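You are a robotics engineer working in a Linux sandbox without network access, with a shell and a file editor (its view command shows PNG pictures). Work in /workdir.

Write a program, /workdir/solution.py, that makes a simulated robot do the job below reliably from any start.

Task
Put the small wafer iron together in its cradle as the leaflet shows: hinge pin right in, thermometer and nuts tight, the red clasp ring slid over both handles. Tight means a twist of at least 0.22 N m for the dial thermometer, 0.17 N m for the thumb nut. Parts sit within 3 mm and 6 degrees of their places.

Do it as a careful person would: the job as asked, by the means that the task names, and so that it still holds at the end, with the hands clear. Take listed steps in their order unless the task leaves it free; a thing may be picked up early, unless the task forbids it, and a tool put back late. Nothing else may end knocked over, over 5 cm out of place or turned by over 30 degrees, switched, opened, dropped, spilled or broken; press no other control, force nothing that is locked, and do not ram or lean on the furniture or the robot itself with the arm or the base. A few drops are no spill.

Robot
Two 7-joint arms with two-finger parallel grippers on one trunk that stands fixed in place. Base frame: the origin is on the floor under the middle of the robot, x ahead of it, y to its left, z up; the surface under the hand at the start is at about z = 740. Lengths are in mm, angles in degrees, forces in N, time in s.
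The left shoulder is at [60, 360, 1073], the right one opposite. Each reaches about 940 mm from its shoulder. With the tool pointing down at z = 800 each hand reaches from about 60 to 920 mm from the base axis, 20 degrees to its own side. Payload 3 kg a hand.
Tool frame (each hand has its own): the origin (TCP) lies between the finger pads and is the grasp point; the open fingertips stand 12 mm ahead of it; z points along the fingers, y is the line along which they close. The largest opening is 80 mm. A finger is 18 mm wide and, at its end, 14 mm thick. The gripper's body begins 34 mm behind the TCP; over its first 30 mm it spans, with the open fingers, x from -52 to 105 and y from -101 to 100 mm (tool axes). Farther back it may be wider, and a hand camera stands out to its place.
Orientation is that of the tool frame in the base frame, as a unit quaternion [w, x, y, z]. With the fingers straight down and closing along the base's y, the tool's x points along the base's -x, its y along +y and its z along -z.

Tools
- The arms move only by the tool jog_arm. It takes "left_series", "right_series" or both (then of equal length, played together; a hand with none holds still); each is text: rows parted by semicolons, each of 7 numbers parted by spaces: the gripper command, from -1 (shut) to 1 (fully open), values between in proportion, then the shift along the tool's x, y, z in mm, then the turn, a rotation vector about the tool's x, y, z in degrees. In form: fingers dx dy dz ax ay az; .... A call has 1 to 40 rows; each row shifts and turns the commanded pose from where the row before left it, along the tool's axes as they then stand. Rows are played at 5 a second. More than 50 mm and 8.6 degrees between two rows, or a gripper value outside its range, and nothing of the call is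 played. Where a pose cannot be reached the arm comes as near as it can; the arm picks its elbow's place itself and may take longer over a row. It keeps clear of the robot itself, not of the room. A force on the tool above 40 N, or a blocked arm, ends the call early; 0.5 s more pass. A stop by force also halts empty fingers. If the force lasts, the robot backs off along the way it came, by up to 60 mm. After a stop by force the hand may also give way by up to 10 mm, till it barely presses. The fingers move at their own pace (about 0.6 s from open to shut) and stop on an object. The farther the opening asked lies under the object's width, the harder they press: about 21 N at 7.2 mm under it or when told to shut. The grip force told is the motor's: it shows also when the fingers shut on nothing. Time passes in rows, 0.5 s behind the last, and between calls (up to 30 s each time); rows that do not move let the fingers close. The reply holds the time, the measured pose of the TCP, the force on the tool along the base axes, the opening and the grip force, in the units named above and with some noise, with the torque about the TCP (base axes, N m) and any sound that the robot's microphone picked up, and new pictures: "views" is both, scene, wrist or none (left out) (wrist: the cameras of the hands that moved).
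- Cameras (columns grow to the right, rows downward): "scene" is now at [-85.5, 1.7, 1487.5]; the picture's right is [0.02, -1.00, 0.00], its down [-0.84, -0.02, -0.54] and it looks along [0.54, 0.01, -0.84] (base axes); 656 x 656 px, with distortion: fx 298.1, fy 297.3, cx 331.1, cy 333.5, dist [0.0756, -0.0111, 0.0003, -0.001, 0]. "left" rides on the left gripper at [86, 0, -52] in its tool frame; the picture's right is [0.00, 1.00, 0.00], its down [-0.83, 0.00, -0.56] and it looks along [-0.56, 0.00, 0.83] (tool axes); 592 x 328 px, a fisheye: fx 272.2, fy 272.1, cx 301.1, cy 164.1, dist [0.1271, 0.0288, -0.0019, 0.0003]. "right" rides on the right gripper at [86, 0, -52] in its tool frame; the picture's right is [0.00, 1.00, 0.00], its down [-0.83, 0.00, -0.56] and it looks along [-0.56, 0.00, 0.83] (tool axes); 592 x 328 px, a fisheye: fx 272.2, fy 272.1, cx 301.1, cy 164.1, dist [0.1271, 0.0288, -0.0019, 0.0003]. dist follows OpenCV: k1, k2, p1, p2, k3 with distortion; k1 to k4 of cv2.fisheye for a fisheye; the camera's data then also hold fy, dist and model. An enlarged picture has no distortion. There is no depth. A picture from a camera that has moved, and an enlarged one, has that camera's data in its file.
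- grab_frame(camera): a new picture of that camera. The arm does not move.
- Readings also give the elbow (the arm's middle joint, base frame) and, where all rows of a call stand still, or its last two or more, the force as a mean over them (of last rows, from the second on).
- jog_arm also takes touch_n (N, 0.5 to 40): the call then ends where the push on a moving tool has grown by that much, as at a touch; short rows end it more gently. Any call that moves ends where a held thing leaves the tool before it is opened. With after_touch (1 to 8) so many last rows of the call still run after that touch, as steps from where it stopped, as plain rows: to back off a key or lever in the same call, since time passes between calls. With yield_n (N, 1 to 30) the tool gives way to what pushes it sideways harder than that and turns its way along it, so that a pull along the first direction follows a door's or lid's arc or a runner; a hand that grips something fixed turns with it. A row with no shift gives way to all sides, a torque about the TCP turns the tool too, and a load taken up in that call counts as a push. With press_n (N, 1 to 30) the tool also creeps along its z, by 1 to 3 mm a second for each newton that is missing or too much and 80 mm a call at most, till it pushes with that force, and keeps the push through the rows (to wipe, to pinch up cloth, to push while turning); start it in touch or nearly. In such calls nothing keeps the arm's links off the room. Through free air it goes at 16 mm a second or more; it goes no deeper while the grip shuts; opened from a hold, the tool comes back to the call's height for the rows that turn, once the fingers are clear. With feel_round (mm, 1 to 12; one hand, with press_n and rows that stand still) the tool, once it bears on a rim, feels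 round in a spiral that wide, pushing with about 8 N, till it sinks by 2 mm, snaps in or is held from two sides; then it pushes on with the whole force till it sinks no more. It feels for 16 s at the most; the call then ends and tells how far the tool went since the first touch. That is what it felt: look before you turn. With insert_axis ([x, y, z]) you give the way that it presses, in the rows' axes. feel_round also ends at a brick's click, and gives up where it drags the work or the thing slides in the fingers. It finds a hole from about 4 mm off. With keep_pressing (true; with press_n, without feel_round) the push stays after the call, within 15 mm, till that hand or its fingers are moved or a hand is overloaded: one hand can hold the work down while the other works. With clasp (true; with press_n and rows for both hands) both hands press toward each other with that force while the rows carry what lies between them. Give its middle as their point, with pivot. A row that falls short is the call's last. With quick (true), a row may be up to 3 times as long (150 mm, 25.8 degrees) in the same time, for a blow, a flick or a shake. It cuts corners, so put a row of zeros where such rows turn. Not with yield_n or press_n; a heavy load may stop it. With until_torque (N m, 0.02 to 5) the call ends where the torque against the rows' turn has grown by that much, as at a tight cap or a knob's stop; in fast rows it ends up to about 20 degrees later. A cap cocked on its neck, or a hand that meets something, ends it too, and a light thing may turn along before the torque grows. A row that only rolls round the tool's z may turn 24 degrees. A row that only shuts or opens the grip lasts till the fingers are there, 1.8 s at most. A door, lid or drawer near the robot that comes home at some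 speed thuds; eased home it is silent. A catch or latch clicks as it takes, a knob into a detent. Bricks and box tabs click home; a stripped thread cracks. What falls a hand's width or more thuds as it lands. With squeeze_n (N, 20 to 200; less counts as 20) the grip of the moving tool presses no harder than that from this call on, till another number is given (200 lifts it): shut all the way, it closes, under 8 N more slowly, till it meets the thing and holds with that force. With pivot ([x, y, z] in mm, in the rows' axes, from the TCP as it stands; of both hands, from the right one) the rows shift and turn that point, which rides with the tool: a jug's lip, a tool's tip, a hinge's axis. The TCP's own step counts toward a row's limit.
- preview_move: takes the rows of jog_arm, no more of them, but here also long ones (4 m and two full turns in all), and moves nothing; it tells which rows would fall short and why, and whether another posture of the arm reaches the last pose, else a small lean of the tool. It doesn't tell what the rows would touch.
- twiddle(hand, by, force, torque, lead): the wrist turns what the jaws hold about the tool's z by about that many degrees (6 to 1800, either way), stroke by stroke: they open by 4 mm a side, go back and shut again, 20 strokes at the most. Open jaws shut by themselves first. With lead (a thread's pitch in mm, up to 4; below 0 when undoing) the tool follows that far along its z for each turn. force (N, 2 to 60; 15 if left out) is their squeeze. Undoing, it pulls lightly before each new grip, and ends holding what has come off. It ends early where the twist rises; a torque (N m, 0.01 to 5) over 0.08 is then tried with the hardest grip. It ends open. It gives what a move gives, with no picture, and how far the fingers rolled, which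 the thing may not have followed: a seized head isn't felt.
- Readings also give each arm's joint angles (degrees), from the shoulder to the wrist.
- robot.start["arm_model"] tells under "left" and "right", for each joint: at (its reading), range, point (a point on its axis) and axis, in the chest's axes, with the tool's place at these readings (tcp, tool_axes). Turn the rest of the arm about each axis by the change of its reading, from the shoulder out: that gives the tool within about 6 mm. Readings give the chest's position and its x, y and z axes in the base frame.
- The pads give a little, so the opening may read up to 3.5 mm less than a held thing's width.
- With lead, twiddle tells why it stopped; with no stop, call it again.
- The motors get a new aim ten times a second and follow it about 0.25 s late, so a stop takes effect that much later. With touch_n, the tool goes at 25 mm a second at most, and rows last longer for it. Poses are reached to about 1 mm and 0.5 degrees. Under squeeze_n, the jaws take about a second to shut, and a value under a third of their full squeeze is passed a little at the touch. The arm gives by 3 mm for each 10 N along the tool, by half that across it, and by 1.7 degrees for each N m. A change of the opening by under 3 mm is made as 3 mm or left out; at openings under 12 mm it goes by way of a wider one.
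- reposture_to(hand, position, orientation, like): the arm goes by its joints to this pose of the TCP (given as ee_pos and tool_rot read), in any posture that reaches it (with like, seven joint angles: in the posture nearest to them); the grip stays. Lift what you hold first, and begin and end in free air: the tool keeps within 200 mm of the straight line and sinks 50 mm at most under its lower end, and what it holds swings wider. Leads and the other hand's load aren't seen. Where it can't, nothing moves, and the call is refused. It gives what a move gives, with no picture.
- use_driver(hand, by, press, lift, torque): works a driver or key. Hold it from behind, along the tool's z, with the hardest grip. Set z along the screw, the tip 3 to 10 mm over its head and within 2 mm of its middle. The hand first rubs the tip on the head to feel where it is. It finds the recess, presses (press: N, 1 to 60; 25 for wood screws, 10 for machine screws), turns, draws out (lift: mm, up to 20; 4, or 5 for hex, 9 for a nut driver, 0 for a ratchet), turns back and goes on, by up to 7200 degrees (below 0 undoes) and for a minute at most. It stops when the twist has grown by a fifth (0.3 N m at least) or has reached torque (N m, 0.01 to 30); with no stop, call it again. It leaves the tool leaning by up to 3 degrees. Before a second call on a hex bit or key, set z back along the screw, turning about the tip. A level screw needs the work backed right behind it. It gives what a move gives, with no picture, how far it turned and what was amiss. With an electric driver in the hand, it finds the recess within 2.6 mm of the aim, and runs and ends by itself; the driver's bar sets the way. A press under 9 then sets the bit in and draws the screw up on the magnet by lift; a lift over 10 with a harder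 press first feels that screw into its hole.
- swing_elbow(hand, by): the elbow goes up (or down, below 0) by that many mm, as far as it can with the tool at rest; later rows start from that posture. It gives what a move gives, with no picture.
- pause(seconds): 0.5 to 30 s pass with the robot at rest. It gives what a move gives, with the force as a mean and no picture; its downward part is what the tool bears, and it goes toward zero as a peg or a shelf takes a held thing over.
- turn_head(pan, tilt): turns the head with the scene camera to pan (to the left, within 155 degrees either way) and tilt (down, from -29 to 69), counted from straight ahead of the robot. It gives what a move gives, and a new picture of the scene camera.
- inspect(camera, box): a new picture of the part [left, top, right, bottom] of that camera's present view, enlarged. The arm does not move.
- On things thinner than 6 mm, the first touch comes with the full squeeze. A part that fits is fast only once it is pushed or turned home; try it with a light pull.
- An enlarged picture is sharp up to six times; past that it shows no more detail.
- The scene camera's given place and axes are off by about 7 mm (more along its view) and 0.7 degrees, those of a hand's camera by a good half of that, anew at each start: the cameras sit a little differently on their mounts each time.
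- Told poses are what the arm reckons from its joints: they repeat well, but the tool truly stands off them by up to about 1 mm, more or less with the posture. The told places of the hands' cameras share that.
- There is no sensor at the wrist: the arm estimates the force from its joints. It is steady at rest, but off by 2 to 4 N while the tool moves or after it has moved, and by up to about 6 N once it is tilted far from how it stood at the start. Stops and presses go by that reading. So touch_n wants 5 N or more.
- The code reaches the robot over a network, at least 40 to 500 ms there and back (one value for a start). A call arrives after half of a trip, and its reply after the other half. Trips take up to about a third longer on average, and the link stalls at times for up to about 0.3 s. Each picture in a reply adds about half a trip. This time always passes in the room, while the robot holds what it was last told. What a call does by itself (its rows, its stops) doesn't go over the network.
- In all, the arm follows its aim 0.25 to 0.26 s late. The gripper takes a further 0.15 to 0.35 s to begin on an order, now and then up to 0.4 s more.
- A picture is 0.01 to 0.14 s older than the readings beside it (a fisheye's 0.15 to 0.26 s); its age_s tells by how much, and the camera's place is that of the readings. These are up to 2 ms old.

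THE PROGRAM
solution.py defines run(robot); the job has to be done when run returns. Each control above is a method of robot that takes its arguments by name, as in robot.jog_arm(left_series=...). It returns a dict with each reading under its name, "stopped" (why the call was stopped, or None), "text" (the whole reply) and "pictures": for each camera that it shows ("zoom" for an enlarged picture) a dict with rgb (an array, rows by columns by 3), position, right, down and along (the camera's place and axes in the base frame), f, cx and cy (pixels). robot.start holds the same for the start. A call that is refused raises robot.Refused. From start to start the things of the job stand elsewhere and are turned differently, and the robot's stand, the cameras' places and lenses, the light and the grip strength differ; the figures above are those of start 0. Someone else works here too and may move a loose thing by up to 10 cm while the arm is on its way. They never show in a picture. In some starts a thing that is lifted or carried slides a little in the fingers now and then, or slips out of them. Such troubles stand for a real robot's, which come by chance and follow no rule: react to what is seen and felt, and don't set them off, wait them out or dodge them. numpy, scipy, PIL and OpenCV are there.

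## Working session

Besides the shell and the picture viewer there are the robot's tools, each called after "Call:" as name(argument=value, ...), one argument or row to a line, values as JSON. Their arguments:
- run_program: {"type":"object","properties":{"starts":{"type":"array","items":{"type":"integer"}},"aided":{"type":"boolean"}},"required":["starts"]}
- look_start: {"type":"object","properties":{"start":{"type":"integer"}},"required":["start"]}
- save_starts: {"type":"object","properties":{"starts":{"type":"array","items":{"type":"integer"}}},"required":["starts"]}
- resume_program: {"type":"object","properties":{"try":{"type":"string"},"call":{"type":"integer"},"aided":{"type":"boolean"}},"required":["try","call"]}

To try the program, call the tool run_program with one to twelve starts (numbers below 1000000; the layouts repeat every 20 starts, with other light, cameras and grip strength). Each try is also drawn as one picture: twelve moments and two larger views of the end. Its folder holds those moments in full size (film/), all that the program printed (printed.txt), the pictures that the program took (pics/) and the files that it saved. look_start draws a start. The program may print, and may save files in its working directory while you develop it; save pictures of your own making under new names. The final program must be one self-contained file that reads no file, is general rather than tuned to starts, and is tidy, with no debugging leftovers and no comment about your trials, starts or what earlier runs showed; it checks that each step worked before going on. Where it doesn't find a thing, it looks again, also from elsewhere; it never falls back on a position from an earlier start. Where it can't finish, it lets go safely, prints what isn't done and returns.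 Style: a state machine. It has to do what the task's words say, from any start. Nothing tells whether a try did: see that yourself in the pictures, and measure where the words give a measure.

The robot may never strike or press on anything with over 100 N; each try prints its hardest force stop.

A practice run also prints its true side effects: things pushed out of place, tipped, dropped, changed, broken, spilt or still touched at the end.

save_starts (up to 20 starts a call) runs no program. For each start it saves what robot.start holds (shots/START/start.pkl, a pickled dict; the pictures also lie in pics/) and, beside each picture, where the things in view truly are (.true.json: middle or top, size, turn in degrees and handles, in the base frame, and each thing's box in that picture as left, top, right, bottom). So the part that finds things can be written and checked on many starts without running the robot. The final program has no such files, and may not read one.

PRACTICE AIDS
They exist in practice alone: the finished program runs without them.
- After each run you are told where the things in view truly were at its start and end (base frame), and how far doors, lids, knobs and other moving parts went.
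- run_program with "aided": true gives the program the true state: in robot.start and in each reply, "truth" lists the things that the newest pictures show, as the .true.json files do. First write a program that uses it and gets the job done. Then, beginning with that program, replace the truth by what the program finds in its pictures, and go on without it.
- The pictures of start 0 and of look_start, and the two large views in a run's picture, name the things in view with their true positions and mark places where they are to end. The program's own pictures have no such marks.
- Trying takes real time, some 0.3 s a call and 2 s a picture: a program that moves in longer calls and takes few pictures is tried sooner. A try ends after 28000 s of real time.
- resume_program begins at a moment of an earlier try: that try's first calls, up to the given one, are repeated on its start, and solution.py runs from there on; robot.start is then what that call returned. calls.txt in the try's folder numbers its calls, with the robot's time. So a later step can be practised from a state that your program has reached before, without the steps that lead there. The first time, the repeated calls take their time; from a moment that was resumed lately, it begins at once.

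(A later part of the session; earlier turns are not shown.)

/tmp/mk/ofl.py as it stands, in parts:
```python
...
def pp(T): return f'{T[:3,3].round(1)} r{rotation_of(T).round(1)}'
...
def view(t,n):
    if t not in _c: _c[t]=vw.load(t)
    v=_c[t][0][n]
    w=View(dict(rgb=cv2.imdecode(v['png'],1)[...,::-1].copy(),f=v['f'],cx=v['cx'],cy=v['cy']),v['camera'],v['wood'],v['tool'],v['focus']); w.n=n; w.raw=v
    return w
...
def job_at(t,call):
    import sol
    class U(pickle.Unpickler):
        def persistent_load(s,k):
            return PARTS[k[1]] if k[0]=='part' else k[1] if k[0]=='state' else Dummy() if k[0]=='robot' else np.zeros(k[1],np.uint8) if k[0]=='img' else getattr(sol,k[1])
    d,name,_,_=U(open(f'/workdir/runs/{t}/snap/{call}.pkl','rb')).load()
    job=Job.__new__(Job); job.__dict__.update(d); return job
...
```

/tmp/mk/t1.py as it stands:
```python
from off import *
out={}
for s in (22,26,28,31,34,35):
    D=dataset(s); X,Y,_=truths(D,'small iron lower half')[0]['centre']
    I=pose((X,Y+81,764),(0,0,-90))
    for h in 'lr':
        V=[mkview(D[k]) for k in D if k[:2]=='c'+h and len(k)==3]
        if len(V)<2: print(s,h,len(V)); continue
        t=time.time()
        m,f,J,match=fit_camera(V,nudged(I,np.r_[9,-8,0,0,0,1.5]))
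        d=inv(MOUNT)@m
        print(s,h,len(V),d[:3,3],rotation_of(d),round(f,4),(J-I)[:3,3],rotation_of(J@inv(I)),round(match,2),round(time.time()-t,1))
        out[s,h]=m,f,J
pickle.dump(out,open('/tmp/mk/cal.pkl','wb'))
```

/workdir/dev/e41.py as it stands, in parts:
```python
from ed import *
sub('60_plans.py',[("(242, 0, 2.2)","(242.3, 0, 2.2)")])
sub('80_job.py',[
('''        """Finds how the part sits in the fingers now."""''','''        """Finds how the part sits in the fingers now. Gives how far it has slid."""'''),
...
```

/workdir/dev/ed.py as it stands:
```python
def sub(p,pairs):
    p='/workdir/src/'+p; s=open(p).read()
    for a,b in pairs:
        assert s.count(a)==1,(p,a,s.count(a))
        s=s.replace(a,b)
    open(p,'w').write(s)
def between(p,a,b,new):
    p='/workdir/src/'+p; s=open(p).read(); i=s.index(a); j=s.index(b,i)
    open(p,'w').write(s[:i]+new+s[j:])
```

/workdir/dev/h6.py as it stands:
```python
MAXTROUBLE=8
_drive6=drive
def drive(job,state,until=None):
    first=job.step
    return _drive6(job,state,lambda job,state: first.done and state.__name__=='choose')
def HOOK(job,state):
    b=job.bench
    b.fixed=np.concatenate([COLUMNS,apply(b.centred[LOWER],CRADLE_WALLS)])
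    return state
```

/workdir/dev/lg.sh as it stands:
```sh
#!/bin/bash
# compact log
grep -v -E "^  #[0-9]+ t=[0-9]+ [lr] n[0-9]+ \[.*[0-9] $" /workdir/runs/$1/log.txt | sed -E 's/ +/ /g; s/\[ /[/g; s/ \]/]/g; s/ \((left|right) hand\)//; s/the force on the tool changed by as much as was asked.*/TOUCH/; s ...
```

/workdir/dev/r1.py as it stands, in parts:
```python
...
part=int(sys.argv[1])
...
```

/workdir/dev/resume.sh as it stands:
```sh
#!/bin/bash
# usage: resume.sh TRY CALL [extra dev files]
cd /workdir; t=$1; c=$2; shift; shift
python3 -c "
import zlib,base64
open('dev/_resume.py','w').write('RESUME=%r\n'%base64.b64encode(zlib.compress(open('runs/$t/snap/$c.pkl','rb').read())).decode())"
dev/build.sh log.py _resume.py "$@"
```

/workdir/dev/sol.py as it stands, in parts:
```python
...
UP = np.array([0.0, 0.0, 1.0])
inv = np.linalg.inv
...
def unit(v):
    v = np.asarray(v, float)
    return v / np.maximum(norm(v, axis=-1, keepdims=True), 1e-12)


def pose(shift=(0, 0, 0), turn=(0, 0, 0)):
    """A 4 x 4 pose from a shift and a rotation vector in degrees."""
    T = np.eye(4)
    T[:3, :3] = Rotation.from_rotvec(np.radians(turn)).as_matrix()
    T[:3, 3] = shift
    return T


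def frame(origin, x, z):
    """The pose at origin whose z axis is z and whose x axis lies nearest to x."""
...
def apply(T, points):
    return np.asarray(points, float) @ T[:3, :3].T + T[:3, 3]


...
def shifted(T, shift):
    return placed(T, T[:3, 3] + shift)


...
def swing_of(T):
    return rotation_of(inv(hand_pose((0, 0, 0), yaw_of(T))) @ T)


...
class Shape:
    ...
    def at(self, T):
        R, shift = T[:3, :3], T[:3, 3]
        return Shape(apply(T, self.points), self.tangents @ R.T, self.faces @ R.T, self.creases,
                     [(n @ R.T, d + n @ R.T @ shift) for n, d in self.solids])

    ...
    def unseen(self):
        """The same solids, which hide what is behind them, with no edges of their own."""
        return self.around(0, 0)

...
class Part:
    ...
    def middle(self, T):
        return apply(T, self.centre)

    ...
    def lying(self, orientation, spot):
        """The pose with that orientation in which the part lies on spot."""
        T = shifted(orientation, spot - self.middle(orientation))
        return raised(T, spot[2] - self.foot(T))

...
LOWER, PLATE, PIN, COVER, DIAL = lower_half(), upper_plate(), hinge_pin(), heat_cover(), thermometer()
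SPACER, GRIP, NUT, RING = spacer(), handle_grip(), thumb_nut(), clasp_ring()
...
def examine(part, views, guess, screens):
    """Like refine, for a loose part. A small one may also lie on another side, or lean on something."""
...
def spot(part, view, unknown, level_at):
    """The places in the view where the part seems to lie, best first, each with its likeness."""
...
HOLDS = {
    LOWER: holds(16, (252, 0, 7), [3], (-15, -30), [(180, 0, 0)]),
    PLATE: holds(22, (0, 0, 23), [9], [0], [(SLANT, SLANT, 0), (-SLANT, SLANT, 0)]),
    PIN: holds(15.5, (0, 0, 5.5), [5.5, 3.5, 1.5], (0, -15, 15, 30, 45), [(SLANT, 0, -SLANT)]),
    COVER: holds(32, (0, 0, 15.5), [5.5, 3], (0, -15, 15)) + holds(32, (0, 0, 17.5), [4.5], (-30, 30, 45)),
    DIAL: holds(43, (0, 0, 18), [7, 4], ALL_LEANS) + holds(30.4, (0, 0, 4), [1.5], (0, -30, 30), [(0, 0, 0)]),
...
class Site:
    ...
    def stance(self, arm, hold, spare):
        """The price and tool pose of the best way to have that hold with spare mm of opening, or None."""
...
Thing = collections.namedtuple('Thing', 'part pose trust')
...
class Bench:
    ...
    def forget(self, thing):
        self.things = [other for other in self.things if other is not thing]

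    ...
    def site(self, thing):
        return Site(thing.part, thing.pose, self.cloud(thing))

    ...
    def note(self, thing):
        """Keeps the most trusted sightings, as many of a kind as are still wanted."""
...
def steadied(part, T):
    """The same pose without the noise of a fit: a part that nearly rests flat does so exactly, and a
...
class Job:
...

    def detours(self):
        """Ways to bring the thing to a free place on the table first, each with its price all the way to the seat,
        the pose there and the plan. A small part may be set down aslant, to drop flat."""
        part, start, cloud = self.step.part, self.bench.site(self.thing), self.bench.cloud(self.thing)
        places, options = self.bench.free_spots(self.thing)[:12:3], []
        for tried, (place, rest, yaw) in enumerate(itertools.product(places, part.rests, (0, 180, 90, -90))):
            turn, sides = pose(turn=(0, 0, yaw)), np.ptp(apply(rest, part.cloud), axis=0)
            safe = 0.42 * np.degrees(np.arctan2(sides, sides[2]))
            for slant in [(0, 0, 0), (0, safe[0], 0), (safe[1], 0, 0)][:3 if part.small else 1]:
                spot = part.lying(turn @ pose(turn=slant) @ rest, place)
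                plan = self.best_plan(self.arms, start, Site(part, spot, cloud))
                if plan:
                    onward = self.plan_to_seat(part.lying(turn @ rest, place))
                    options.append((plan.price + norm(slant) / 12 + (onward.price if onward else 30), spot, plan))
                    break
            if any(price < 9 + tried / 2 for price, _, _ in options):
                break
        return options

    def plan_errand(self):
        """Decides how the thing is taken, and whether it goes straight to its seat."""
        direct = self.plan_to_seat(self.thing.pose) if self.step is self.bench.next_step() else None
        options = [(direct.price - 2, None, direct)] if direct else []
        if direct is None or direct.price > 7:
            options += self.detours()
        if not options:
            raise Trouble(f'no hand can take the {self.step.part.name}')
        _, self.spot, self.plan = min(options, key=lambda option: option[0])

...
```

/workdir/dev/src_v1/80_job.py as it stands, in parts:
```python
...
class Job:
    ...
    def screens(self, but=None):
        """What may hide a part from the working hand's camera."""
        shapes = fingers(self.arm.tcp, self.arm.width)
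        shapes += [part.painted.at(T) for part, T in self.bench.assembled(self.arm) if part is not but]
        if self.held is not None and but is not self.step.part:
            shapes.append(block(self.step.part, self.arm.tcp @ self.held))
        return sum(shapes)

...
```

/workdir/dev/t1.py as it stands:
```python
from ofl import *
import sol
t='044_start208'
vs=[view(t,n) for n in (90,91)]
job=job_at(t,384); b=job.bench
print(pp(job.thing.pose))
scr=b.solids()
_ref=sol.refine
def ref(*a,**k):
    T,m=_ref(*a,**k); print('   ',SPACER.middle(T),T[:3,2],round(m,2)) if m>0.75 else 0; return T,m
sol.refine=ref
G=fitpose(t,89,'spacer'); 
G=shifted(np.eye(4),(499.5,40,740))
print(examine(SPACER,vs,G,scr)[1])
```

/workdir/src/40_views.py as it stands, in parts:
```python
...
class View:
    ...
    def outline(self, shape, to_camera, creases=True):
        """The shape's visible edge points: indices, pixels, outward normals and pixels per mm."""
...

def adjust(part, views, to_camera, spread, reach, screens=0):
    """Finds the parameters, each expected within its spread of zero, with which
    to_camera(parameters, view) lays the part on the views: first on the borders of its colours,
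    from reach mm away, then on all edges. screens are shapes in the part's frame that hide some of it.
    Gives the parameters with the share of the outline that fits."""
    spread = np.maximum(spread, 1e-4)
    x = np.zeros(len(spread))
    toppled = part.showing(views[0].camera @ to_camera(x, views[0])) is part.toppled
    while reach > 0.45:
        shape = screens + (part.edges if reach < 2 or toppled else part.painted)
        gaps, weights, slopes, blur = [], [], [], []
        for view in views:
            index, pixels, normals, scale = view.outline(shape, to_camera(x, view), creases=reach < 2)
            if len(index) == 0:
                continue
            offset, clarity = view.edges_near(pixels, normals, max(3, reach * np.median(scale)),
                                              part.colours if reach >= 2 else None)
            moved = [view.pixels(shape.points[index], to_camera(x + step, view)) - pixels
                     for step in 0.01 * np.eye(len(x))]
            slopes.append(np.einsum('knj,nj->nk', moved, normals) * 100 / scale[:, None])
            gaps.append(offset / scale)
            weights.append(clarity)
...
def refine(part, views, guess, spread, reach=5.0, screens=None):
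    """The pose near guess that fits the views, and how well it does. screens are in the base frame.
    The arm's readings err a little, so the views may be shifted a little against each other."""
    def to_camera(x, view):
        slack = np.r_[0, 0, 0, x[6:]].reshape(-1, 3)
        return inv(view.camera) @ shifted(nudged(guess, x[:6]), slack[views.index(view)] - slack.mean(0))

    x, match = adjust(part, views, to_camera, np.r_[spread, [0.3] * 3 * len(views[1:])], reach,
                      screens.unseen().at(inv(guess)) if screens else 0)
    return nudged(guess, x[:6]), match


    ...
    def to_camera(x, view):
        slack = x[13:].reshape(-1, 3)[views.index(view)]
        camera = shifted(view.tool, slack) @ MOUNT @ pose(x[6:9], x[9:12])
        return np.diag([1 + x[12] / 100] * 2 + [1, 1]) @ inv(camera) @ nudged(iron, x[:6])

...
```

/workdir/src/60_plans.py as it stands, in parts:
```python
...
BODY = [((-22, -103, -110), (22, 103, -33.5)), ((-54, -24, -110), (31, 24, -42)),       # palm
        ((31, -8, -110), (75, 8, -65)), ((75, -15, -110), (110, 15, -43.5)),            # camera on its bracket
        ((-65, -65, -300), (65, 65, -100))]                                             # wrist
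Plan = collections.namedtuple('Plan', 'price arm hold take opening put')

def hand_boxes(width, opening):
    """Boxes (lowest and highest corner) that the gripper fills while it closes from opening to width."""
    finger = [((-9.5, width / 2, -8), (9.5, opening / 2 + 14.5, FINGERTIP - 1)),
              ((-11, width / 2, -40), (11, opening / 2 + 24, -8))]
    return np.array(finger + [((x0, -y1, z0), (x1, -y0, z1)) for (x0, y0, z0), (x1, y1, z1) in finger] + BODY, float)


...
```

```bash
cd /workdir/dev; sed -i '/^G=fitpose/d' t1.py; cat >> t1.py <<'EOF'
for d in ((0,0,0),(0.5,0.3,0),(-0.5,0,0)):
    sol.refine=_ref
    T,m=examine(SPACER,vs,shifted(job_at(t,375).thing.pose,d),scr); print(SPACER.middle(T),m)
EOF
python3 t1.py
```

```text
[497.2  39.6 742.2] r[-0. -0.  0.]
    [499.21  40.08 745.24] [-0.03  0.01  1.  ] 0.86
    [499.18  40.09 745.24] [-0.05  0.02  1.  ] 0.78
    [499.21  40.08 745.24] [-0.03  0.01  1.  ] 0.86
    [499.18  40.09 745.24] [-0.05  0.02  1.  ] 0.78
    [499.14  40.1  745.28] [-0.04  0.    1.  ] 0.78
    [499.17  40.1  745.27] [-0.02  0.    1.  ] 0.86
    [499.17  40.1  745.28] [-0.02  0.01  1.  ] 0.87
    [499.17  40.09 745.27] [-0.02  0.02  1.  ] 0.85
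    [499.2   40.07 745.2 ] [-0.06  0.07  1.  ] 0.78
    [499.19  40.07 745.2 ] [-0.09  0.06  0.99] 0.77
    [499.19  40.07 745.19] [-0.1   0.04  0.99] 0.76
    [499.15  40.07 745.22] [-0.1   0.02  0.99] 0.76
    [499.11  40.1  745.27] [-0.01  0.01  1.  ] 0.86
    [497.18  39.58 747.22] [0.   0.01 1.  ] 0.9
    [499.18  40.07 745.25] [-0.04  0.02  1.  ] 0.8
    [499.22  40.06 745.22] [-0.03  0.02  1.  ] 0.81
    [499.2   40.07 745.25] [-0.03  0.01  1.  ] 0.86
0.8972635163396002
[497.17  39.57 747.24] 0.9007185477131964
[497.18  39.58 747.21] 0.897611074106106
[497.17  39.58 747.23] 0.900588899097535
```

```bash
cd /workdir/dev; cat > t2.py <<'EOF'
from ed import *
sub('40_views.py',[("reach, screens=0):","reach, screens=None):"),
("""screens are shapes in the part's frame that hide some of it.
    Gives the parameters with the share of the outline that fits.\"\"\"""","""screens are solids that hide some of it, in its frame at zero.
    Gives the parameters with the share of the outline that fits.\"\"\""""),
("""        shape = screens + (part.edges if reach < 2 or toppled else part.painted)
""","""        shape = part.edges if reach < 2 or toppled else part.painted
"""),
("""            index, pixels, normals, scale = view.outline(shape, to_camera(x, view), creases=reach < 2)
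""","""            T = to_camera(x, view)
            scene = shape + screens.at(inv(T) @ to_camera(0 * x, view)) if screens else shape
            index, pixels, normals, scale = view.outline(scene, T, creases=reach < 2)
"""),
("screens.unseen().at(inv(guess)) if screens else 0)","screens and screens.unseen().at(inv(guess)))")])
EOF
python3 t2.py; cd ..; dev/build.sh; cd dev; python3 t1.py | tail -8; cat r1.py; grep -n "def adjust" -A8 log.py mock.py
```

```text
    [499.15  40.07 745.29] [-0.01  0.03  1.  ] 0.85
    [499.22  40.06 745.22] [-0.03  0.02  1.  ] 0.81
    [499.2   40.07 745.23] [-0.03  0.02  1.  ] 0.81
    [499.2   40.07 745.25] [-0.03  0.01  1.  ] 0.86
0.8653177779649116
[499.17  40.1  745.28] 0.867106455244729
[499.17  40.1  745.28] 0.8663758980327451
[499.16  40.08 745.28] 0.8655268708566421
# regression: DIAL examine + head stock, old vs new
from ofl import *
import glob,re,sol_old,sol,ofl
part=int(sys.argv[1])
tries=sorted(x.split('/')[-2] for x in glob.glob('/workdir/runs/03[124]_*/views.pkl'))[part::2]
for t in tries:
    L=open(f'/workdir/runs/{t}/log.txt').read().split('\n'); out=[]
    try:
        # survey
        i=next(k for k,l in enumerate(L) if l.startswith('== survey')); call=int(re.search(r'call (\d+)',L[i])[1])
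        ns=[int(l.split()[1]) for l in L[i:i+14] if l.startswith('    stock')][:3]
        old=[l for l in L[i:i+14] if l.startswith('    stock')][2]
        b=job_at(t,call).bench; b.things=[]; t0=time.process_time()
        for n in ns: b.take_stock(view(t,n))
        O=[(a.strip(),int(x),int(y),float(s)) for a,x,y,s in re.findall(r'([a-z][a-z ]+)\((-?\d+),(-?\d+) ([\d.]+)\)',old.split('s ',1)[1] if False else re.sub(r'^.*?\ds ','',old))]
        N=[(x.part.name,*x.part.middle(x.pose)[:2],x.trust,x.pose[2,2]) for x in b.things]
        for a,x,y,s in O:
            if not any(a==n[0] and np.hypot(x-n[1],y-n[2])<5 for n in N): out.append(f'lost {a} {x},{y} {s}')
        for n in N:
            if not any(a==n[0] and np.hypot(x-n[1],y-n[2])<5 for a,x,y,s in O): out.append(f'new {n[0]} {n[1]:.0f},{n[2]:.0f} {n[3]:.2f}')
            if n[0] in('thermometer','spacer','thumb nut') and n[4]<0.9: out.append(f'side {n[0]} {n[4]:.2f} {n[3]:.2f}')
        out.append(f'{time.process_time()-t0:.1f}s')
        for k,l in enumerate(L):
            if l.startswith('== measure thermometer'):
                call=int(re.search(r'call (\d+)',l)[1]); job=job_at(t,call)
                bl=next(x for x in L[k:] if x.startswith('    best thermometer')); ns=eval(re.search(r'\[[\d, ]+\]',bl)[0])
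                sn=next(int(x.split()[1]) for x in L[k:] if x.startswith('    stock')); v=view(t,sn)
                job.bench.take_stock(v,[f.points for f in fingers(v.tool,80)]); g=job.bench.loose(DIAL)[0]
                t0=time.process_time(); T,m=examine(DIAL,[view(t,n) for n in ns],g.pose,job.bench.solids())
                o=fitpose(t,ns[0],'thermometer'); om=float(re.search(r'\] ([\d.]+) of',bl)[1])
                out.append(f'dial guess z{g.pose[2,2]:.1f} {g.trust:.2f} d{norm(DIAL.middle(T)-DIAL.middle(o)):.1f} z{T[2,2]:.2f} m{m:.2f}/{om} {time.process_time()-t0:.1f}s'); break
    except Exception as e: out.append(repr(e))
    print(t,'; '.join(out),flush=True); ofl._c.clear()
log.py:13:def adjust(part,views,to_camera,spread,reach,screens=0):
log.py-14-    x,m=_adjust(part,views,to_camera,spread,reach,screens); MS.append(m)
log.py-15-    if not QUIET[0]:
log.py-16-        log('    fit',part.name,[v.n for v in views],np.round(x[:13],2),round(m,2))
log.py-17-        with open('fits.pkl','ab') as f:
log.py-18-            for v in views: pickle.dump((v.n,part.name,m,v.outline(screens+part.edges,to_camera(x,v))[1].astype(np.float32),v.camera@to_camera(x,v)),f)
log.py-19-    return x,m
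log.py-20-_tr=track
log.py-21-def track(part,view,guess,last,screens):
```

```bash
cd /workdir; sed -i 's/def adjust(part,views,to_camera,spread,reach,screens=0):/def adjust(part,views,to_camera,spread,reach,screens=None):/; s/v.outline(screens+part.edges,to_camera(x,v))/v.outline((screens or 0)+part.edges,to_camera(x,v))/' dev/log.py; dev/resume.sh 039_start204 596 h6.py
```

```text
(no output)
```

Call:
resume_program(
  try="039_start204",
  call=596,
)

```text
start 204: the program ran to its end; ended at 1652 s after 113 calls; force stops 0; side effects: none; picture: runs/045_start204/film.png
truly, at the start (base frame, mm): upper baking plate middle [342.0, 265.0, 766.0], turned -80.0 degrees; hinge pin middle [374.0, -130.0, 756.0], turned -90.0 degrees; heat cover middle [556.0, 345.0, 751.0], turned 155.0 degrees; handle grip middle [333.0, 2.0, 747.0], turned 92.0 degrees; clasp ring middle [294.0, -386.0, 754.0], turned -2.0 degrees; heat spacer middle [435.0, -3.0, 745.0], turned 83.0 degrees; heat spacer middle [471.0, -186.0, 745.0], turned -83.0 degrees; dial thermometer middle [535.0, -192.0, 752.0], turned -38.0 degrees; thumb nut middle [381.0, -168.0, 754.0], turned 37.0 degrees; thumb nut middle [436.0, -252.0, 754.0], turned 4.0 degrees; small iron lower half middle [542.0, 45.0, 779.0], turned -90.0 degrees; leaflet middle [795.0, 141.0, 873.0], turned -81.0 degrees; iron parts board middle [377.0, -195.0, 746.0], turned -90.0 degrees; take-home box lid flap middle [452.0, -572.0, 741.0], turned to 0.0 degrees (shut 90.0, open 0.0)
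truly, at the end (base frame, mm): upper baking plate middle [539.0, 43.0, 801.0], turned -92.0 degrees; hinge pin middle [539.0, 219.0, 784.0], turned 90.0 degrees; heat cover middle [542.0, 125.0, 799.0], turned 134.0 degrees; handle grip middle [536.0, -49.0, 805.0], turned 88.0 degrees; clasp ring middle [294.0, -386.0, 754.0], turned -2.0 degrees; heat spacer middle [535.0, -79.0, 793.0], turned 80.0 degrees; heat spacer middle [537.0, -19.0, 793.0], turned -135.0 degrees; dial thermometer middle [542.0, 126.0, 822.0], turned 75.0 degrees; thumb nut middle [498.0, -77.0, 746.0], turned 83.0 degrees; thumb nut middle [537.0, -19.0, 818.0], turned 5.0 degrees; iron parts board middle [377.0, -195.0, 746.0], turned -90.0 degrees; small iron lower half middle [542.0, 45.0, 779.0], turned -91.0 degrees; gas knob middle [321.0, 685.0, 768.0], turned -90.0 degrees; burner cup middle [417.0, 655.0, 766.0], turned -90.0 degrees; knob rest middle [327.0, 685.0, 746.0], turned -90.0 degrees; burner cap middle [362.0, 585.0, 748.0], turned -90.0 degrees
truly, parts that move: take-home box lid flap turns from 90 (shut) to 0 (open) degrees: 0 at the start, 0 to 0 on the way, 0 at the end; take-home box left lid wing turns from 90 (shut) to 0 (open) degrees: 0 at the start, 0 to 0 on the way, 0 at the end; take-home box lid turns from 90 (shut) to 0 (open) degrees: 0 at the start, 0 to 0 on the way, 0 at the end; take-home box back wall turns from 90 (shut) to 0 (open) degrees: -0 at the start, -0 to -0 on the way, -0 at the end
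[605] measure: no hand can take the thumb nut
[619] measure: no hand can take the thumb nut
[635] measure: no hand can take the thumb nut
[649] measure: no hand can take the thumb nut
[663] measure: no hand can take the thumb nut
[677] measure: no hand can take the thumb nut
[695] measure: no hand can take the thumb nut
[709] measure: no hand can take the thumb nut
dev stop 709
```

```bash
cd /workdir; dev/lg.sh 045_start204 170 | grep -v '^ fit\|^ stock' | head -12;  dev/lg.sh 045_start204 170 | grep  'best'; cd dev; cat > t1.py <<'EOF'
from ofl import *
import sol
t='045_start204'
job=job_at(t,605); b=job.bench
print(pp(job.thing.pose),job.thing.pose[:3,2],apply(inv(b.bases[LOWER]),NUT.middle(job.thing.pose)))
s=b.site(job.thing)
for h in HOLDS[NUT]:
    for a in job.arms:
        r=s.stance(a,h,7)
        if r: print(a.side,h.width,round(h.price,1),round(r[0],1),pp(r[1]),swing_of(r[1]))
EOF
python3 t1.py
```

```text
== choose thumb nut (call 596)
 plan thumb nut 1.9s left 5.5 open 36.5 take [495. -76. 757.] yaw 180 sw [0. 15.] put [535. -81. 829.] yaw -92 sw [0. 15.]
== measure thumb nut (call 596)
 plan thumb nut 1.5s None
 plan thumb nut 1.4s None
 best thumb nut [143, 144] [498.5 -76.3 745.6] z [0.01 0. -1.] 0.93 of [0.84 0.84 0.84] 
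!! trouble no hand can take the thumb nut
== recover thumb nut (call 605)
== search thumb nut (call 607)
== choose thumb nut (call 610)
 plan thumb nut 1.6s left 5.4 open 36.5 take [495. -76. 757.] yaw 180 sw [0. 15.] put [535. -81. 829.] yaw -92 sw [0. 15.]
== measure thumb nut (call 610)
 best thumb nut [143, 144] [498.5 -76.3 745.6] z [0.01 0. -1.] 0.93 of [0.84 0.84 0.84] 
 best thumb nut [147, 148] [498.7 -76.4 745.3] z [0.01 -0. -1.] 0.91 of [0.83 0.83 0.83] 
 best thumb nut [153, 154] [498.6 -76.2 745.3] z [0.01 -0. -1.] 0.92 of [0.84 0.84 0.84] 
 best thumb nut [157, 158] [498.5 -76.3 745.] z [0.01 -0. -1.] 0.93 of [0.84 0.84 0.84] 
 best thumb nut [161, 162] [498.6 -76.2 745.3] z [0.01 0. -1.] 0.92 of [0.83 0.83 0.83] 
 best thumb nut [165, 166] [498.6 -76.2 745.4] z [0.01 -0. -1.] 0.92 of [0.84 0.84 0.84] 
 best thumb nut [171, 172] [497.7 -77.3 745.8] z [0. 0.01 -1.] 0.92 of [0.81 0.8 0.8] 
 best thumb nut [175, 176] [497.6 -77.7 746.1] z [0. 0.01 -1.] 0.92 of [0.81 0.81 0.8] 
[498.4 -76.3 752. ] r[-180.    0.   -0.] [ 0.  0. -1.] [202.09 -45.84 -18.78]
left 22.5 2.3 3.2 [495.6 -76.3 756.7] r[-178.5    0.   -23.5] [ 0. 15. -0.]
right 22.5 2.3 3.4 [495.6 -76.3 756.7] r[-178.5    0.   -23.5] [ 0. 15. -0.]
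left 22.5 3.3 2.9 [495.2 -76.3 758.2] r[-178.5    0.   -23.5] [ 0. 15. -0.]
right 22.5 3.3 3.0 [495.2 -76.3 758.2] r[-178.5    0.   -23.5] [ 0. 15. -0.]
left 22.5 4.3 2.6 [492.4 -77.9 756.9] r[-168.8  -22.2  -45.2] [ 0. 30. -0.]
right 22.5 4.3 3.0 [492.4 -77.9 756.9] r[-168.8  -22.2  -45.2] [ 0. 30. -0.]
left 22.5 4.3 2.8 [494.8 -76.3 759.6] r[-178.5    0.   -23.5] [ 0. 15. -0.]
right 22.5 4.3 2.9 [494.8 -76.3 759.6] r[-178.5    0.   -23.5] [ 0. 15. -0.]
left 22.5 5.3 0.7 [491.6 -78.1 758.2] r[-168.8  -22.2  -45.2] [ 0. 30. -0.]
right 22.5 5.3 1.2 [491.6 -78.1 758.2] r[-168.8  -22.2  -45.2] [ 0. 30. -0.]
```

```bash
cd /workdir/dev; cat > t2.py <<'EOF'
from ed import *
sub('80_job.py',[("    def detours(self):","    def detours(self, rests):"),
("""        \"\"\"Ways to bring the thing to a free place on the table first, each with its price all the way to the seat,
        the pose there and the plan. A small part may be set down aslant, to drop flat.\"\"\"""","""        \"\"\"Ways to bring the thing to a free place on the table first, with one of the rests: each with its price all
        the way to the seat, the pose there and the plan. A small part may be set down aslant, to drop flat.\"\"\""""),
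("itertools.product(places, part.rests, (0, 180, 90, -90))","itertools.product(places, rests, (0, 180, 90, -90))"),
("""            options += self.detours()
""","""            options += self.detours(self.step.part.rests)
        options = options or self.detours([self.thing.pose])
""")])
EOF
python3 t2.py; cd ..; dev/build.sh; cd dev; cat > t1.py <<'EOF'
from ofl import *
import sol
t='045_start204'
job=job_at(t,605); b=job.bench
for k in range(5):
    t0=time.time(); job.plan_errand(); p=job.plan
    print(p.arm.side,round(p.price,1),p.hold.width,p.take[:3,3],swing_of(p.take),p.put[:3,3],swing_of(p.put),None if job.spot is None else job.spot[:3,2],round(time.time()-t0,1))
    if job.spot is None: break
    z=job.spot[:3,2]
    R=job.spot
    if abs(z[2])<0.7: R=frame((0,0,0),UP,unit(z*(1,1,0)))
    else: R=pose(turn=(0,0 if z[2]>0 else 180,0))
    T=NUT.lying(R,np.r_[NUT.middle(job.spot)[:2],740]); b.forget(job.thing); job.thing=Thing(NUT,steadied(NUT,T),1); b.note(job.thing)
EOF
python3 t1.py; cd ..;  dev/resume.sh 039_start204 596 h6.py
```

```text
left 5.6 22.5 [495.57 -76.28 756.72] [ 0. 15. -0.] [344.29  72.94 756.72] [ 0. 15.  0.] [-0. -0. -1.] 16.7
left 0.0 22.5 [344.25  75.82 755.1 ] [ 0.  0. -0.] [384.27  45.8  755.1 ] [0. 0. 0.] [-0. -0. -1.] 10.1
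left 0.0 22.5 [384.25  45.82 755.1 ] [ 0.  0. -0.] [344.27  75.8  755.1 ] [0. 0. 0.] [-0. -0. -1.] 11.1
left 0.0 22.5 [344.25  75.82 755.1 ] [ 0.  0. -0.] [384.27  45.8  755.1 ] [0. 0. 0.] [-0. -0. -1.] 10.0
left 0.0 22.5 [384.25  45.82 755.1 ] [ 0.  0. -0.] [344.27  75.8  755.1 ] [0. 0. 0.] [-0. -0. -1.] 10.4
```

```bash
cd /workdir/dev; cat > t2.py <<'EOF'
from ed import *
between('60_plans.py',"BODY = ","Plan = coll",'''PALM_BOXES = [((-22, -103, -110), (22, 103, -33.5)), ((-54, -24, -110), (31, 24, -42))]
CAMERA_BOXES = [((31, -8, -110), (75, 8, -65)), ((75, -15, -110), (97, 15, -43.5)), ((97, -15, -110), (110, 15, -51))]
WRIST_BOX = ((-65, -65, -300), (65, 65, -100))
''')
sub('60_plans.py',[("""    return np.array(finger + [((x0, -y1, z0), (x1, -y0, z1)) for (x0, y0, z0), (x1, y1, z1) in finger] + BODY, float)
""","""    other_finger = [((x0, -y1, z0), (x1, -y0, z1)) for (x0, y0, z0), (x1, y1, z1) in finger]
    return np.array([*finger, *other_finger, *PALM_BOXES, *CAMERA_BOXES, WRIST_BOX], float)
""")])
EOF
python3 t2.py; cd ..; dev/build.sh; cd dev; python3 t1.py
```

```text
left 5.6 22.5 [495.57 -76.28 756.72] [ 0. 15. -0.] [344.29  72.94 756.72] [ 0. 15.  0.] [-0. -0. -1.] 18.5
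left 5.4 22.5 [344.25  82.87 758.21] [  0. -30.  -0.] [344.27   5.3  761.35] [-0.   48.27 -0.  ] [ 0.    0.98 -0.2 ] 4.0
right 9.1 22.5 [344.27  25.79 761.27] [ 0. 45.  0.] [528.33 -84.97 827.83] [  0. -45.   0.] None 0.7
```

```bash
cd /workdir; dev/resume.sh 039_start204 596 h6.py
```

```text
(no output)
```

Call:
resume_program(
  try="039_start204",
  call=596,
)

```text
start 204: the program ran to its end; ended at 1854 s after 109 calls; force stops 0; side effects: none; picture: runs/046_start204/film.png
truly, at the start (base frame, mm): upper baking plate middle [342.0, 265.0, 766.0], turned -80.0 degrees; hinge pin middle [374.0, -130.0, 756.0], turned -90.0 degrees; heat cover middle [556.0, 345.0, 751.0], turned 155.0 degrees; handle grip middle [333.0, 2.0, 747.0], turned 92.0 degrees; clasp ring middle [294.0, -386.0, 754.0], turned -2.0 degrees; heat spacer middle [435.0, -3.0, 745.0], turned 83.0 degrees; heat spacer middle [471.0, -186.0, 745.0], turned -83.0 degrees; dial thermometer middle [535.0, -192.0, 752.0], turned -38.0 degrees; thumb nut middle [381.0, -168.0, 754.0], turned 37.0 degrees; thumb nut middle [436.0, -252.0, 754.0], turned 4.0 degrees; small iron lower half middle [542.0, 45.0, 779.0], turned -90.0 degrees; leaflet middle [795.0, 141.0, 873.0], turned -81.0 degrees; iron parts board middle [377.0, -195.0, 746.0], turned -90.0 degrees; take-home box lid flap middle [452.0, -572.0, 741.0], turned to 0.0 degrees (shut 90.0, open 0.0)
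truly, at the end (base frame, mm): upper baking plate middle [539.0, 42.0, 801.0], turned -92.0 degrees; hinge pin middle [537.0, 219.0, 784.0], turned 89.0 degrees; heat cover middle [542.0, 124.0, 799.0], turned 135.0 degrees; handle grip middle [537.0, -50.0, 805.0], turned 89.0 degrees; clasp ring middle [294.0, -386.0, 754.0], turned -2.0 degrees; dial thermometer middle [541.0, 125.0, 822.0], turned 76.0 degrees; thumb nut middle [535.0, -80.0, 818.0], turned 31.0 degrees; thumb nut middle [537.0, -20.0, 818.0], turned 5.0 degrees; small iron lower half middle [542.0, 45.0, 779.0], turned -91.0 degrees; iron parts board middle [377.0, -195.0, 746.0], turned -90.0 degrees; gas knob middle [321.0, 685.0, 768.0], turned -90.0 degrees; burner cup middle [417.0, 655.0, 766.0], turned -90.0 degrees; knob rest middle [327.0, 685.0, 746.0], turned -90.0 degrees; burner cap middle [362.0, 585.0, 748.0], turned -90.0 degrees; leaflet middle [795.0, 141.0, 873.0], turned -81.0 degrees; pan support middle [492.0, 627.0, 775.0], turned -90.0 degrees
truly, parts that move: take-home box lid flap turns from 90 (shut) to 0 (open) degrees: 0 at the start, 0 to 0 on the way, 0 at the end; take-home box left lid wing turns from 90 (shut) to 0 (open) degrees: 0 at the start, 0 to 0 on the way, 0 at the end; take-home box left back ear turns from 90 (shut) to 0 (open) degrees: 0 at the start, 0 to 0 on the way, 0 at the end; take-home box lid turns from 90 (shut) to 0 (open) degrees: 0 at the start, 0 to 0 on the way, 0 at the end; take-home box back wall turns from 90 (shut) to 0 (open) degrees: -0 at the start, -0 to -0 on the way, -0 at the end; take-home box left side turns from 90 (shut) to 0 (open) degrees: 0 at the start, 0 to 0 on the way, 0 at the end
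```

```bash
cd /workdir; dev/lg.sh 046_start204 200 | grep -v '^ fit\|^ stock\|^ plan\|^ track' | head -50; dev/lg.sh 039_start202 160 | grep -v '^ plan\|^ fit\|^ stock' | sed -n '/DROP/,$p' | head -8; dev/lg.sh 039_start203 160 | grep -v '^ plan\|^ fit\|^ stock' | sed -n '/DROP heat cover/,$p' | head -8
```

```text
== choose thumb nut (call 596)
== measure thumb nut (call 596)
 best thumb nut [143, 144] [498.4 -76.2 745.4] z [0.01 0. -1.] 0.93 of [0.83 0.83 0.83] 
== grasp thumb nut (call 605)
 #610 t=1487 l n13 {'touch_n': 8} [495.4 -75.7 756.6] err [-0.09 0.46 -0.12] [-0.2 0.1 0.1] F [-4. -0.7 1.3] J [17 45 28 111 -66 31 -86] w 36.1 0.0 
== set_down thumb nut (call 612)
 #615 t=1505 l n32 {'touch_n': 6} [344.6 71. 757.2] err [0.31 -1.86 3.5] [-0.2 0.2 0.] F [-1.7 -1. -2.8] J [17 26 26 142 -44 32 -7] w 22.0 22.6 stopped in row 32: TOUCH
== choose thumb nut (call 617)
== measure thumb nut (call 617)
 best thumb nut [147, 148] [344.1 74.3 746.1] z [0. 0. -1.] 0.94 of [0.88 0.88 0.88] 
== grasp thumb nut (call 626)
 #631 t=1541 l n13 {'touch_n': 8} [344.6 81.3 758.6] err [-0.09 -1.18 0.37] [-0.2 0. 0.1] F [-3.4 0.8 -2.2] J [-24 47 42 137 -143 -1 59] w 36.1 0.1 
== set_down thumb nut (call 633)
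 #636 t=1558 l n33 {'touch_n': 6} [344.4 4.8 761.8] err [0.13 0.08 4.44] [-0.5 0.3 0.] F [-0.9 -1.3 -1.8] J [22 51 41 109 -48 89 2] w 21.8 22.2 stopped in row 32: TOUCH
== choose thumb nut (call 638)
== measure thumb nut (call 638)
 best thumb nut [151, 152] [340.8 14.3 751.5] z [-0.02 1. 0.02] 0.93 of [0.93 0.92 0.92] 
== measure thumb nut (call 651)
 best thumb nut [154, 155] [340.5 13. 751.3] z [-0. 1. -0.] 0.93 of [0.93 0.93 0.93] 
== grasp thumb nut (call 660)
 #665 t=1618 r n13 {'touch_n': 8} [341.7 18.8 757.4] err [0.98 -0.58 -0.33] [0.1 -0. -0.] F [0.6 -0.2 0.2] J [92 47 -32 110 2 69 -32] w 36.1 0.1 
== set_down thumb nut (call 667)
 #670 t=1636 r n33 {'touch_n': 6} [341.3 16.3 757.8] err [-0.05 0.48 2.91] [-0.1 0.2 0.1] F [-0.4 -0.6 1.2] J [104 38 -34 141 51 2 25] w 22.2 22.5 stopped in row 32: TOUCH
== choose thumb nut (call 672)
 #675 t=1652 reposture_to {'hand': 'right', 'position': [300.0, -700.0, 1050.0], 'orientation': [6.123233995736766e-17, 0.0, 1.0, 0.0], 'like': [4.7, 3.7, 3.6, 118.7, -0.3, 57.7, 8.4]} | 
== measure thumb nut (call 676)
 best thumb nut [158, 159] [342. 16.2 745.8] z [-0.01 -0.02 1.] 0.92 of [0.92 0.92 0.91] 
== grasp thumb nut (call 685)
 #690 t=1682 r n13 {'touch_n': 8} [342.6 16.3 755.3] err [0.36 1.17 0.2] [-0.2 0.3 -0.5] F [0. 0.6 -0.4] J [72 28 -15 139 27 16 -72] w 36.3 0.0 
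== carry thumb nut (call 692)
 gauge thumb nut [161] [-0.1 0.1 -0.] [0. -0.4 0.] 0.98
== push thumb nut (call 698)
 #699 t=1699 r n20 {'touch_n': 7.0} [535.1 -79.8 833.5] err [-0.16 -0.46 16.43] [-0. -0.1 -0.3] F [0.6 -1.4 2.1] J [64 27 -32 126 26 33 -60] w 21.8 21.7 stopped in row 13: TOUCH
== tighten thumb nut (call 699)
 #700 t=1761 twiddle {'hand': 'right', 'by': 1800, 'lead': 1.0, 'torque': 0.22100000000000003} | fingers rolled: 1080.0 | strokes: 7
 #701 t=1830 twiddle {'hand': 'right', 'by': 1800, 'lead': 1.0, 'torque': 0.22100000000000003} | fingers rolled: 1080.0 | strokes: 7
 #702 t=1850 twiddle {'hand': 'right', 'by': 876, 'lead': 1.0, 'torque': 0.22100000000000003} | fingers rolled: 2.0 | strokes: 2 | stopped: the twist at the wrist rose to the torque asked for
== check thumb nut (call 704)
 best thumb nut [163] [534.8 -81.4 818.6] z [-0. -0.01 1.] 0.87 of [0.87 0.86 0.86] [0.6 0.7]
== choose thumb nut (call 705)
DROP hinge pin [487. -42. 860.]
!! trouble the part has slipped out of its hold
== recover hinge pin (call 89)
== search hinge pin (call 93)
== choose hinge pin (call 99)
== measure hinge pin (call 99)
 best hinge pin [31, 32] [365.6 -31.6 745.6] z [-0.84 -0.53 -0.09] 0.66 of [0.65 0.65 0.64] 
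== grasp hinge pin (call 108)
DROP heat cover [614. 204. 861.]
!! trouble the part has slipped out of its hold
== recover heat cover (call 171)
== search heat cover (call 175)
!! trouble the heat cover is lost
== recover heat cover (call 184)
== survey heat cover (call 186)
 #189 t=299 reposture_to {'hand': 'left', 'position': [300.0, 700.0, 1050.0], 'orientation': [6.123233995736766e-17, 0.0, 1.0, 0.0], 'like': [17.8, 5.8, 3.5, 12
```

```bash
cd /workdir; dev/lg.sh 039_start202 160 | grep -v '^ plan\|^ fit\|^ stock' | sed -n '/DROP therm/,$p' | head -6; dev/resume.sh 039_start202 229 h6.py; ls runs/039_start202/snap | grep '^2[23]'
```

```text
DROP thermometer [635. -143. 863.]
!! trouble the part has slipped out of its hold
== recover thermometer (call 201)
== search thermometer (call 205)
== choose thermometer (call 208)
== measure thermometer (call 208)
224.pkl
229.pkl
231.pkl
```

Call:
resume_program(
  try="039_start202",
  call=229,
)

```text
start 202: the program ran to its end; ended at 567 s after 33 calls; force stops 0; side effects: none; picture: runs/047_start202/film.png
truly, at the start (base frame, mm): upper baking plate middle [402.0, 94.0, 766.0], turned -93.0 degrees; hinge pin middle [412.0, -226.0, 756.0], turned -88.0 degrees; heat cover middle [599.0, 321.0, 751.0], turned 147.0 degrees; handle grip middle [574.0, -353.0, 747.0], turned -82.0 degrees; clasp ring middle [431.0, -516.0, 754.0], turned 176.0 degrees; heat spacer middle [437.0, -149.0, 745.0], turned -87.0 degrees; heat spacer middle [339.0, -385.0, 749.0], turned -157.0 degrees; dial thermometer middle [689.0, -359.0, 752.0], turned 32.0 degrees; thumb nut middle [455.0, -267.0, 754.0], turned -12.0 degrees; thumb nut middle [518.0, -489.0, 746.0], turned 9.0 degrees; small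 iron lower half middle [592.0, -55.0, 779.0], turned -90.0 degrees; iron parts board middle [417.0, -291.0, 746.0], turned -88.0 degrees; leaflet middle [851.0, 46.0, 873.0], turned -82.0 degrees
truly, at the end (base frame, mm): upper baking plate middle [595.0, -56.0, 801.0], turned -89.0 degrees; hinge pin middle [587.0, 119.0, 784.0], turned 179.0 degrees; heat cover middle [594.0, 25.0, 799.0], turned 120.0 degrees; handle grip middle [574.0, -353.0, 747.0], turned -82.0 degrees; clasp ring middle [431.0, -516.0, 754.0], turned 176.0 degrees; heat spacer middle [437.0, -149.0, 745.0], turned -87.0 degrees; heat spacer middle [339.0, -385.0, 749.0], turned -157.0 degrees; dial thermometer middle [594.0, 26.0, 822.0], turned -125.0 degrees; thumb nut middle [455.0, -267.0, 754.0], turned -12.0 degrees; thumb nut middle [518.0, -489.0, 746.0], turned 9.0 degrees; small iron lower half middle [592.0, -55.0, 779.0], turned -90.0 degrees; leaflet middle [851.0, 46.0, 873.0], turned -82.0 degrees; take-home box left lid wing middle [399.0, -767.0, 741.0], turned to 0.0 degrees (shut 90.0, open 0.0); take-home box left back ear middle [389.0, -874.0, 741.0], turned to 0.0 degrees (shut 90.0, open 0.0); take-home box lid flap middle [502.0, -672.0, 741.0], turned to 0.0 degrees (shut 90.0, open 0.0); take-home box lid middle [502.0, -770.0, 741.0], turned to 0.0 degrees (shut 90.0, open 0.0)
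truly, parts that move: take-home box left lid wing turns from 90 (shut) to 0 (open) degrees: 0 at the start, 0 to 0 on the way, 0 at the end; take-home box left back ear turns from 90 (shut) to 0 (open) degrees: 0 at the start, 0 to 0 on the way, 0 at the end; take-home box lid flap turns from 90 (shut) to 0 (open) degrees: 0 at the start, 0 to 0 on the way, 0 at the end; take-home box lid turns from 90 (shut) to 0 (open) degrees: 0 at the start, 0 to 0 on the way, 0 at the end; take-home box back wall turns from 90 (shut) to 0 (open) degrees: -0 at the start, -0 to -0 on the way, -0 at the end
```

```bash
cd /workdir; dev/lg.sh 047_start202 150 | grep -v '^ fit\|^ stock\|^ plan\|^ track' | head -24; dev/resume.sh 039_start203 175 h6.py; cp dev/sol.py /tmp/sol_now.py; (cd dev; nohup python3 mock.py 0 0 1 2 3 4 5 6 7 8 9 > /tmp/mock_a.txt 2>&1 &) ; (cd dev; nohup python3 mock.py 0 10 11 12 13 14 15 16 17 18 19 > /tmp/mock_b.txt 2>&1 &); sleep 2
```

```text
== choose thermometer (call 229)
== measure thermometer (call 231)
 best thermometer [59, 60] [418.5 5.2 759.] z [0.87 0.16 0.47] 0.69 of [0.68 0.67 0.66] 
== grasp thermometer (call 240)
 #245 t=425 l n13 {'touch_n': 8} [426.7 7.2 765.9] err [-0.08 1.01 -0.44] [0. -0.2 0.] F [1. 2.6 2.5] J [-96 -54 129 111 64 81 5] w 57.5 0.1 
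== carry thermometer (call 247)
 gauge thermometer [62] [0.1 -0.3 -0.] [0.2 -1.4 -0.5] 0.26
== push thermometer (call 254)
 #255 t=444 l n18 {'touch_n': 7.0} [593.1 26.1 836.5] err [-0.41 0.37 13.68] [-0.2 -0.3 0.2] F [0.1 0.3 0.3] J [-111 -38 140 115 84 40 -108] w 42.9 26
== tighten thermometer (call 255)
 #258 t=514 twiddle {'hand': 'left', 'by': 1800, 'lead': 1.0, 'torque': 0.28600000000000003} | fingers rolled: 1030.0 | strokes: 7
 #259 t=564 twiddle {'hand': 'left', 'by': 1018, 'lead': 1.0, 'torque': 0.28600000000000003} | fingers rolled: 415.0 | strokes: 5 | stopped: the twist
== check thermometer (call 261)
 best thermometer [64] [592.5 26. 822.6] z [-0. 0. 1.] 0.8 of [0.79 0.79 0.35] [0.1 0.7]
== choose thermometer (call 262)
```

Call:
resume_program(
  try="039_start203",
  call=175,
)

```text
start 203: the program ran to its end; ended at 323 s after 32 calls; force stops 0; side effects: none; picture: runs/048_start203/film.png
truly, at the start (base frame, mm): upper baking plate middle [415.0, 167.0, 766.0], turned -88.0 degrees; hinge pin middle [424.0, -180.0, 756.0], turned -90.0 degrees; heat cover middle [616.0, 278.0, 751.0], turned -52.0 degrees; handle grip middle [631.0, -347.0, 747.0], turned 11.0 degrees; clasp ring middle [329.0, -262.0, 754.0], turned -164.0 degrees; heat spacer middle [373.0, -141.0, 753.0], turned -100.0 degrees; heat spacer middle [405.0, -435.0, 745.0], turned 57.0 degrees; dial thermometer middle [555.0, -271.0, 752.0], turned 15.0 degrees; thumb nut middle [441.0, -288.0, 754.0], turned 32.0 degrees; thumb nut middle [426.0, -357.0, 751.0], turned -176.0 degrees; small iron lower half middle [592.0, -5.0, 779.0], turned -90.0 degrees; iron parts board middle [427.0, -245.0, 746.0], turned -90.0 degrees; leaflet middle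 [847.0, -61.0, 873.0], turned -96.0 degrees
truly, at the end (base frame, mm): upper baking plate middle [593.0, -8.0, 801.0], turned -90.0 degrees; hinge pin middle [587.0, 169.0, 784.0], turned 89.0 degrees; heat cover middle [594.0, 74.0, 799.0], turned -75.0 degrees; handle grip middle [631.0, -347.0, 747.0], turned 11.0 degrees; clasp ring middle [329.0, -262.0, 754.0], turned -164.0 degrees; heat spacer middle [373.0, -141.0, 753.0], turned -100.0 degrees; heat spacer middle [405.0, -435.0, 745.0], turned 57.0 degrees; dial thermometer middle [555.0, -271.0, 752.0], turned 15.0 degrees; thumb nut middle [441.0, -288.0, 754.0], turned 32.0 degrees; thumb nut middle [426.0, -357.0, 751.0], turned -176.0 degrees; small iron lower half middle [592.0, -5.0, 779.0], turned -90.0 degrees; leaflet middle [847.0, -61.0, 873.0], turned -96.0 degrees; take-home box left lid wing middle [399.0, -717.0, 741.0], turned to 0.0 degrees (shut 90.0, open 0.0); take-home box left back ear middle [389.0, -824.0, 741.0], turned to 0.0 degrees (shut 90.0, open 0.0); take-home box lid middle [502.0, -720.0, 741.0], turned to 0.0 degrees (shut 90.0, open 0.0); take-home box lid flap middle [502.0, -622.0, 741.0], turned to 0.0 degrees (shut 90.0, open 0.0)
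truly, parts that move: take-home box left lid wing turns from 90 (shut) to 0 (open) degrees: 0 at the start, 0 to 0 on the way, 0 at the end; take-home box left back ear turns from 90 (shut) to 0 (open) degrees: 0 at the start, 0 to 0 on the way, 0 at the end; take-home box lid turns from 90 (shut) to 0 (open) degrees: 0 at the start, 0 to 0 on the way, 0 at the end; take-home box lid flap turns from 90 (shut) to 0 (open) degrees: 0 at the start, 0 to 0 on the way, 0 at the end; take-home box back wall turns from 90 (shut) to 0 (open) degrees: -0 at the start, -0 to -0 on the way, -0 at the end
```

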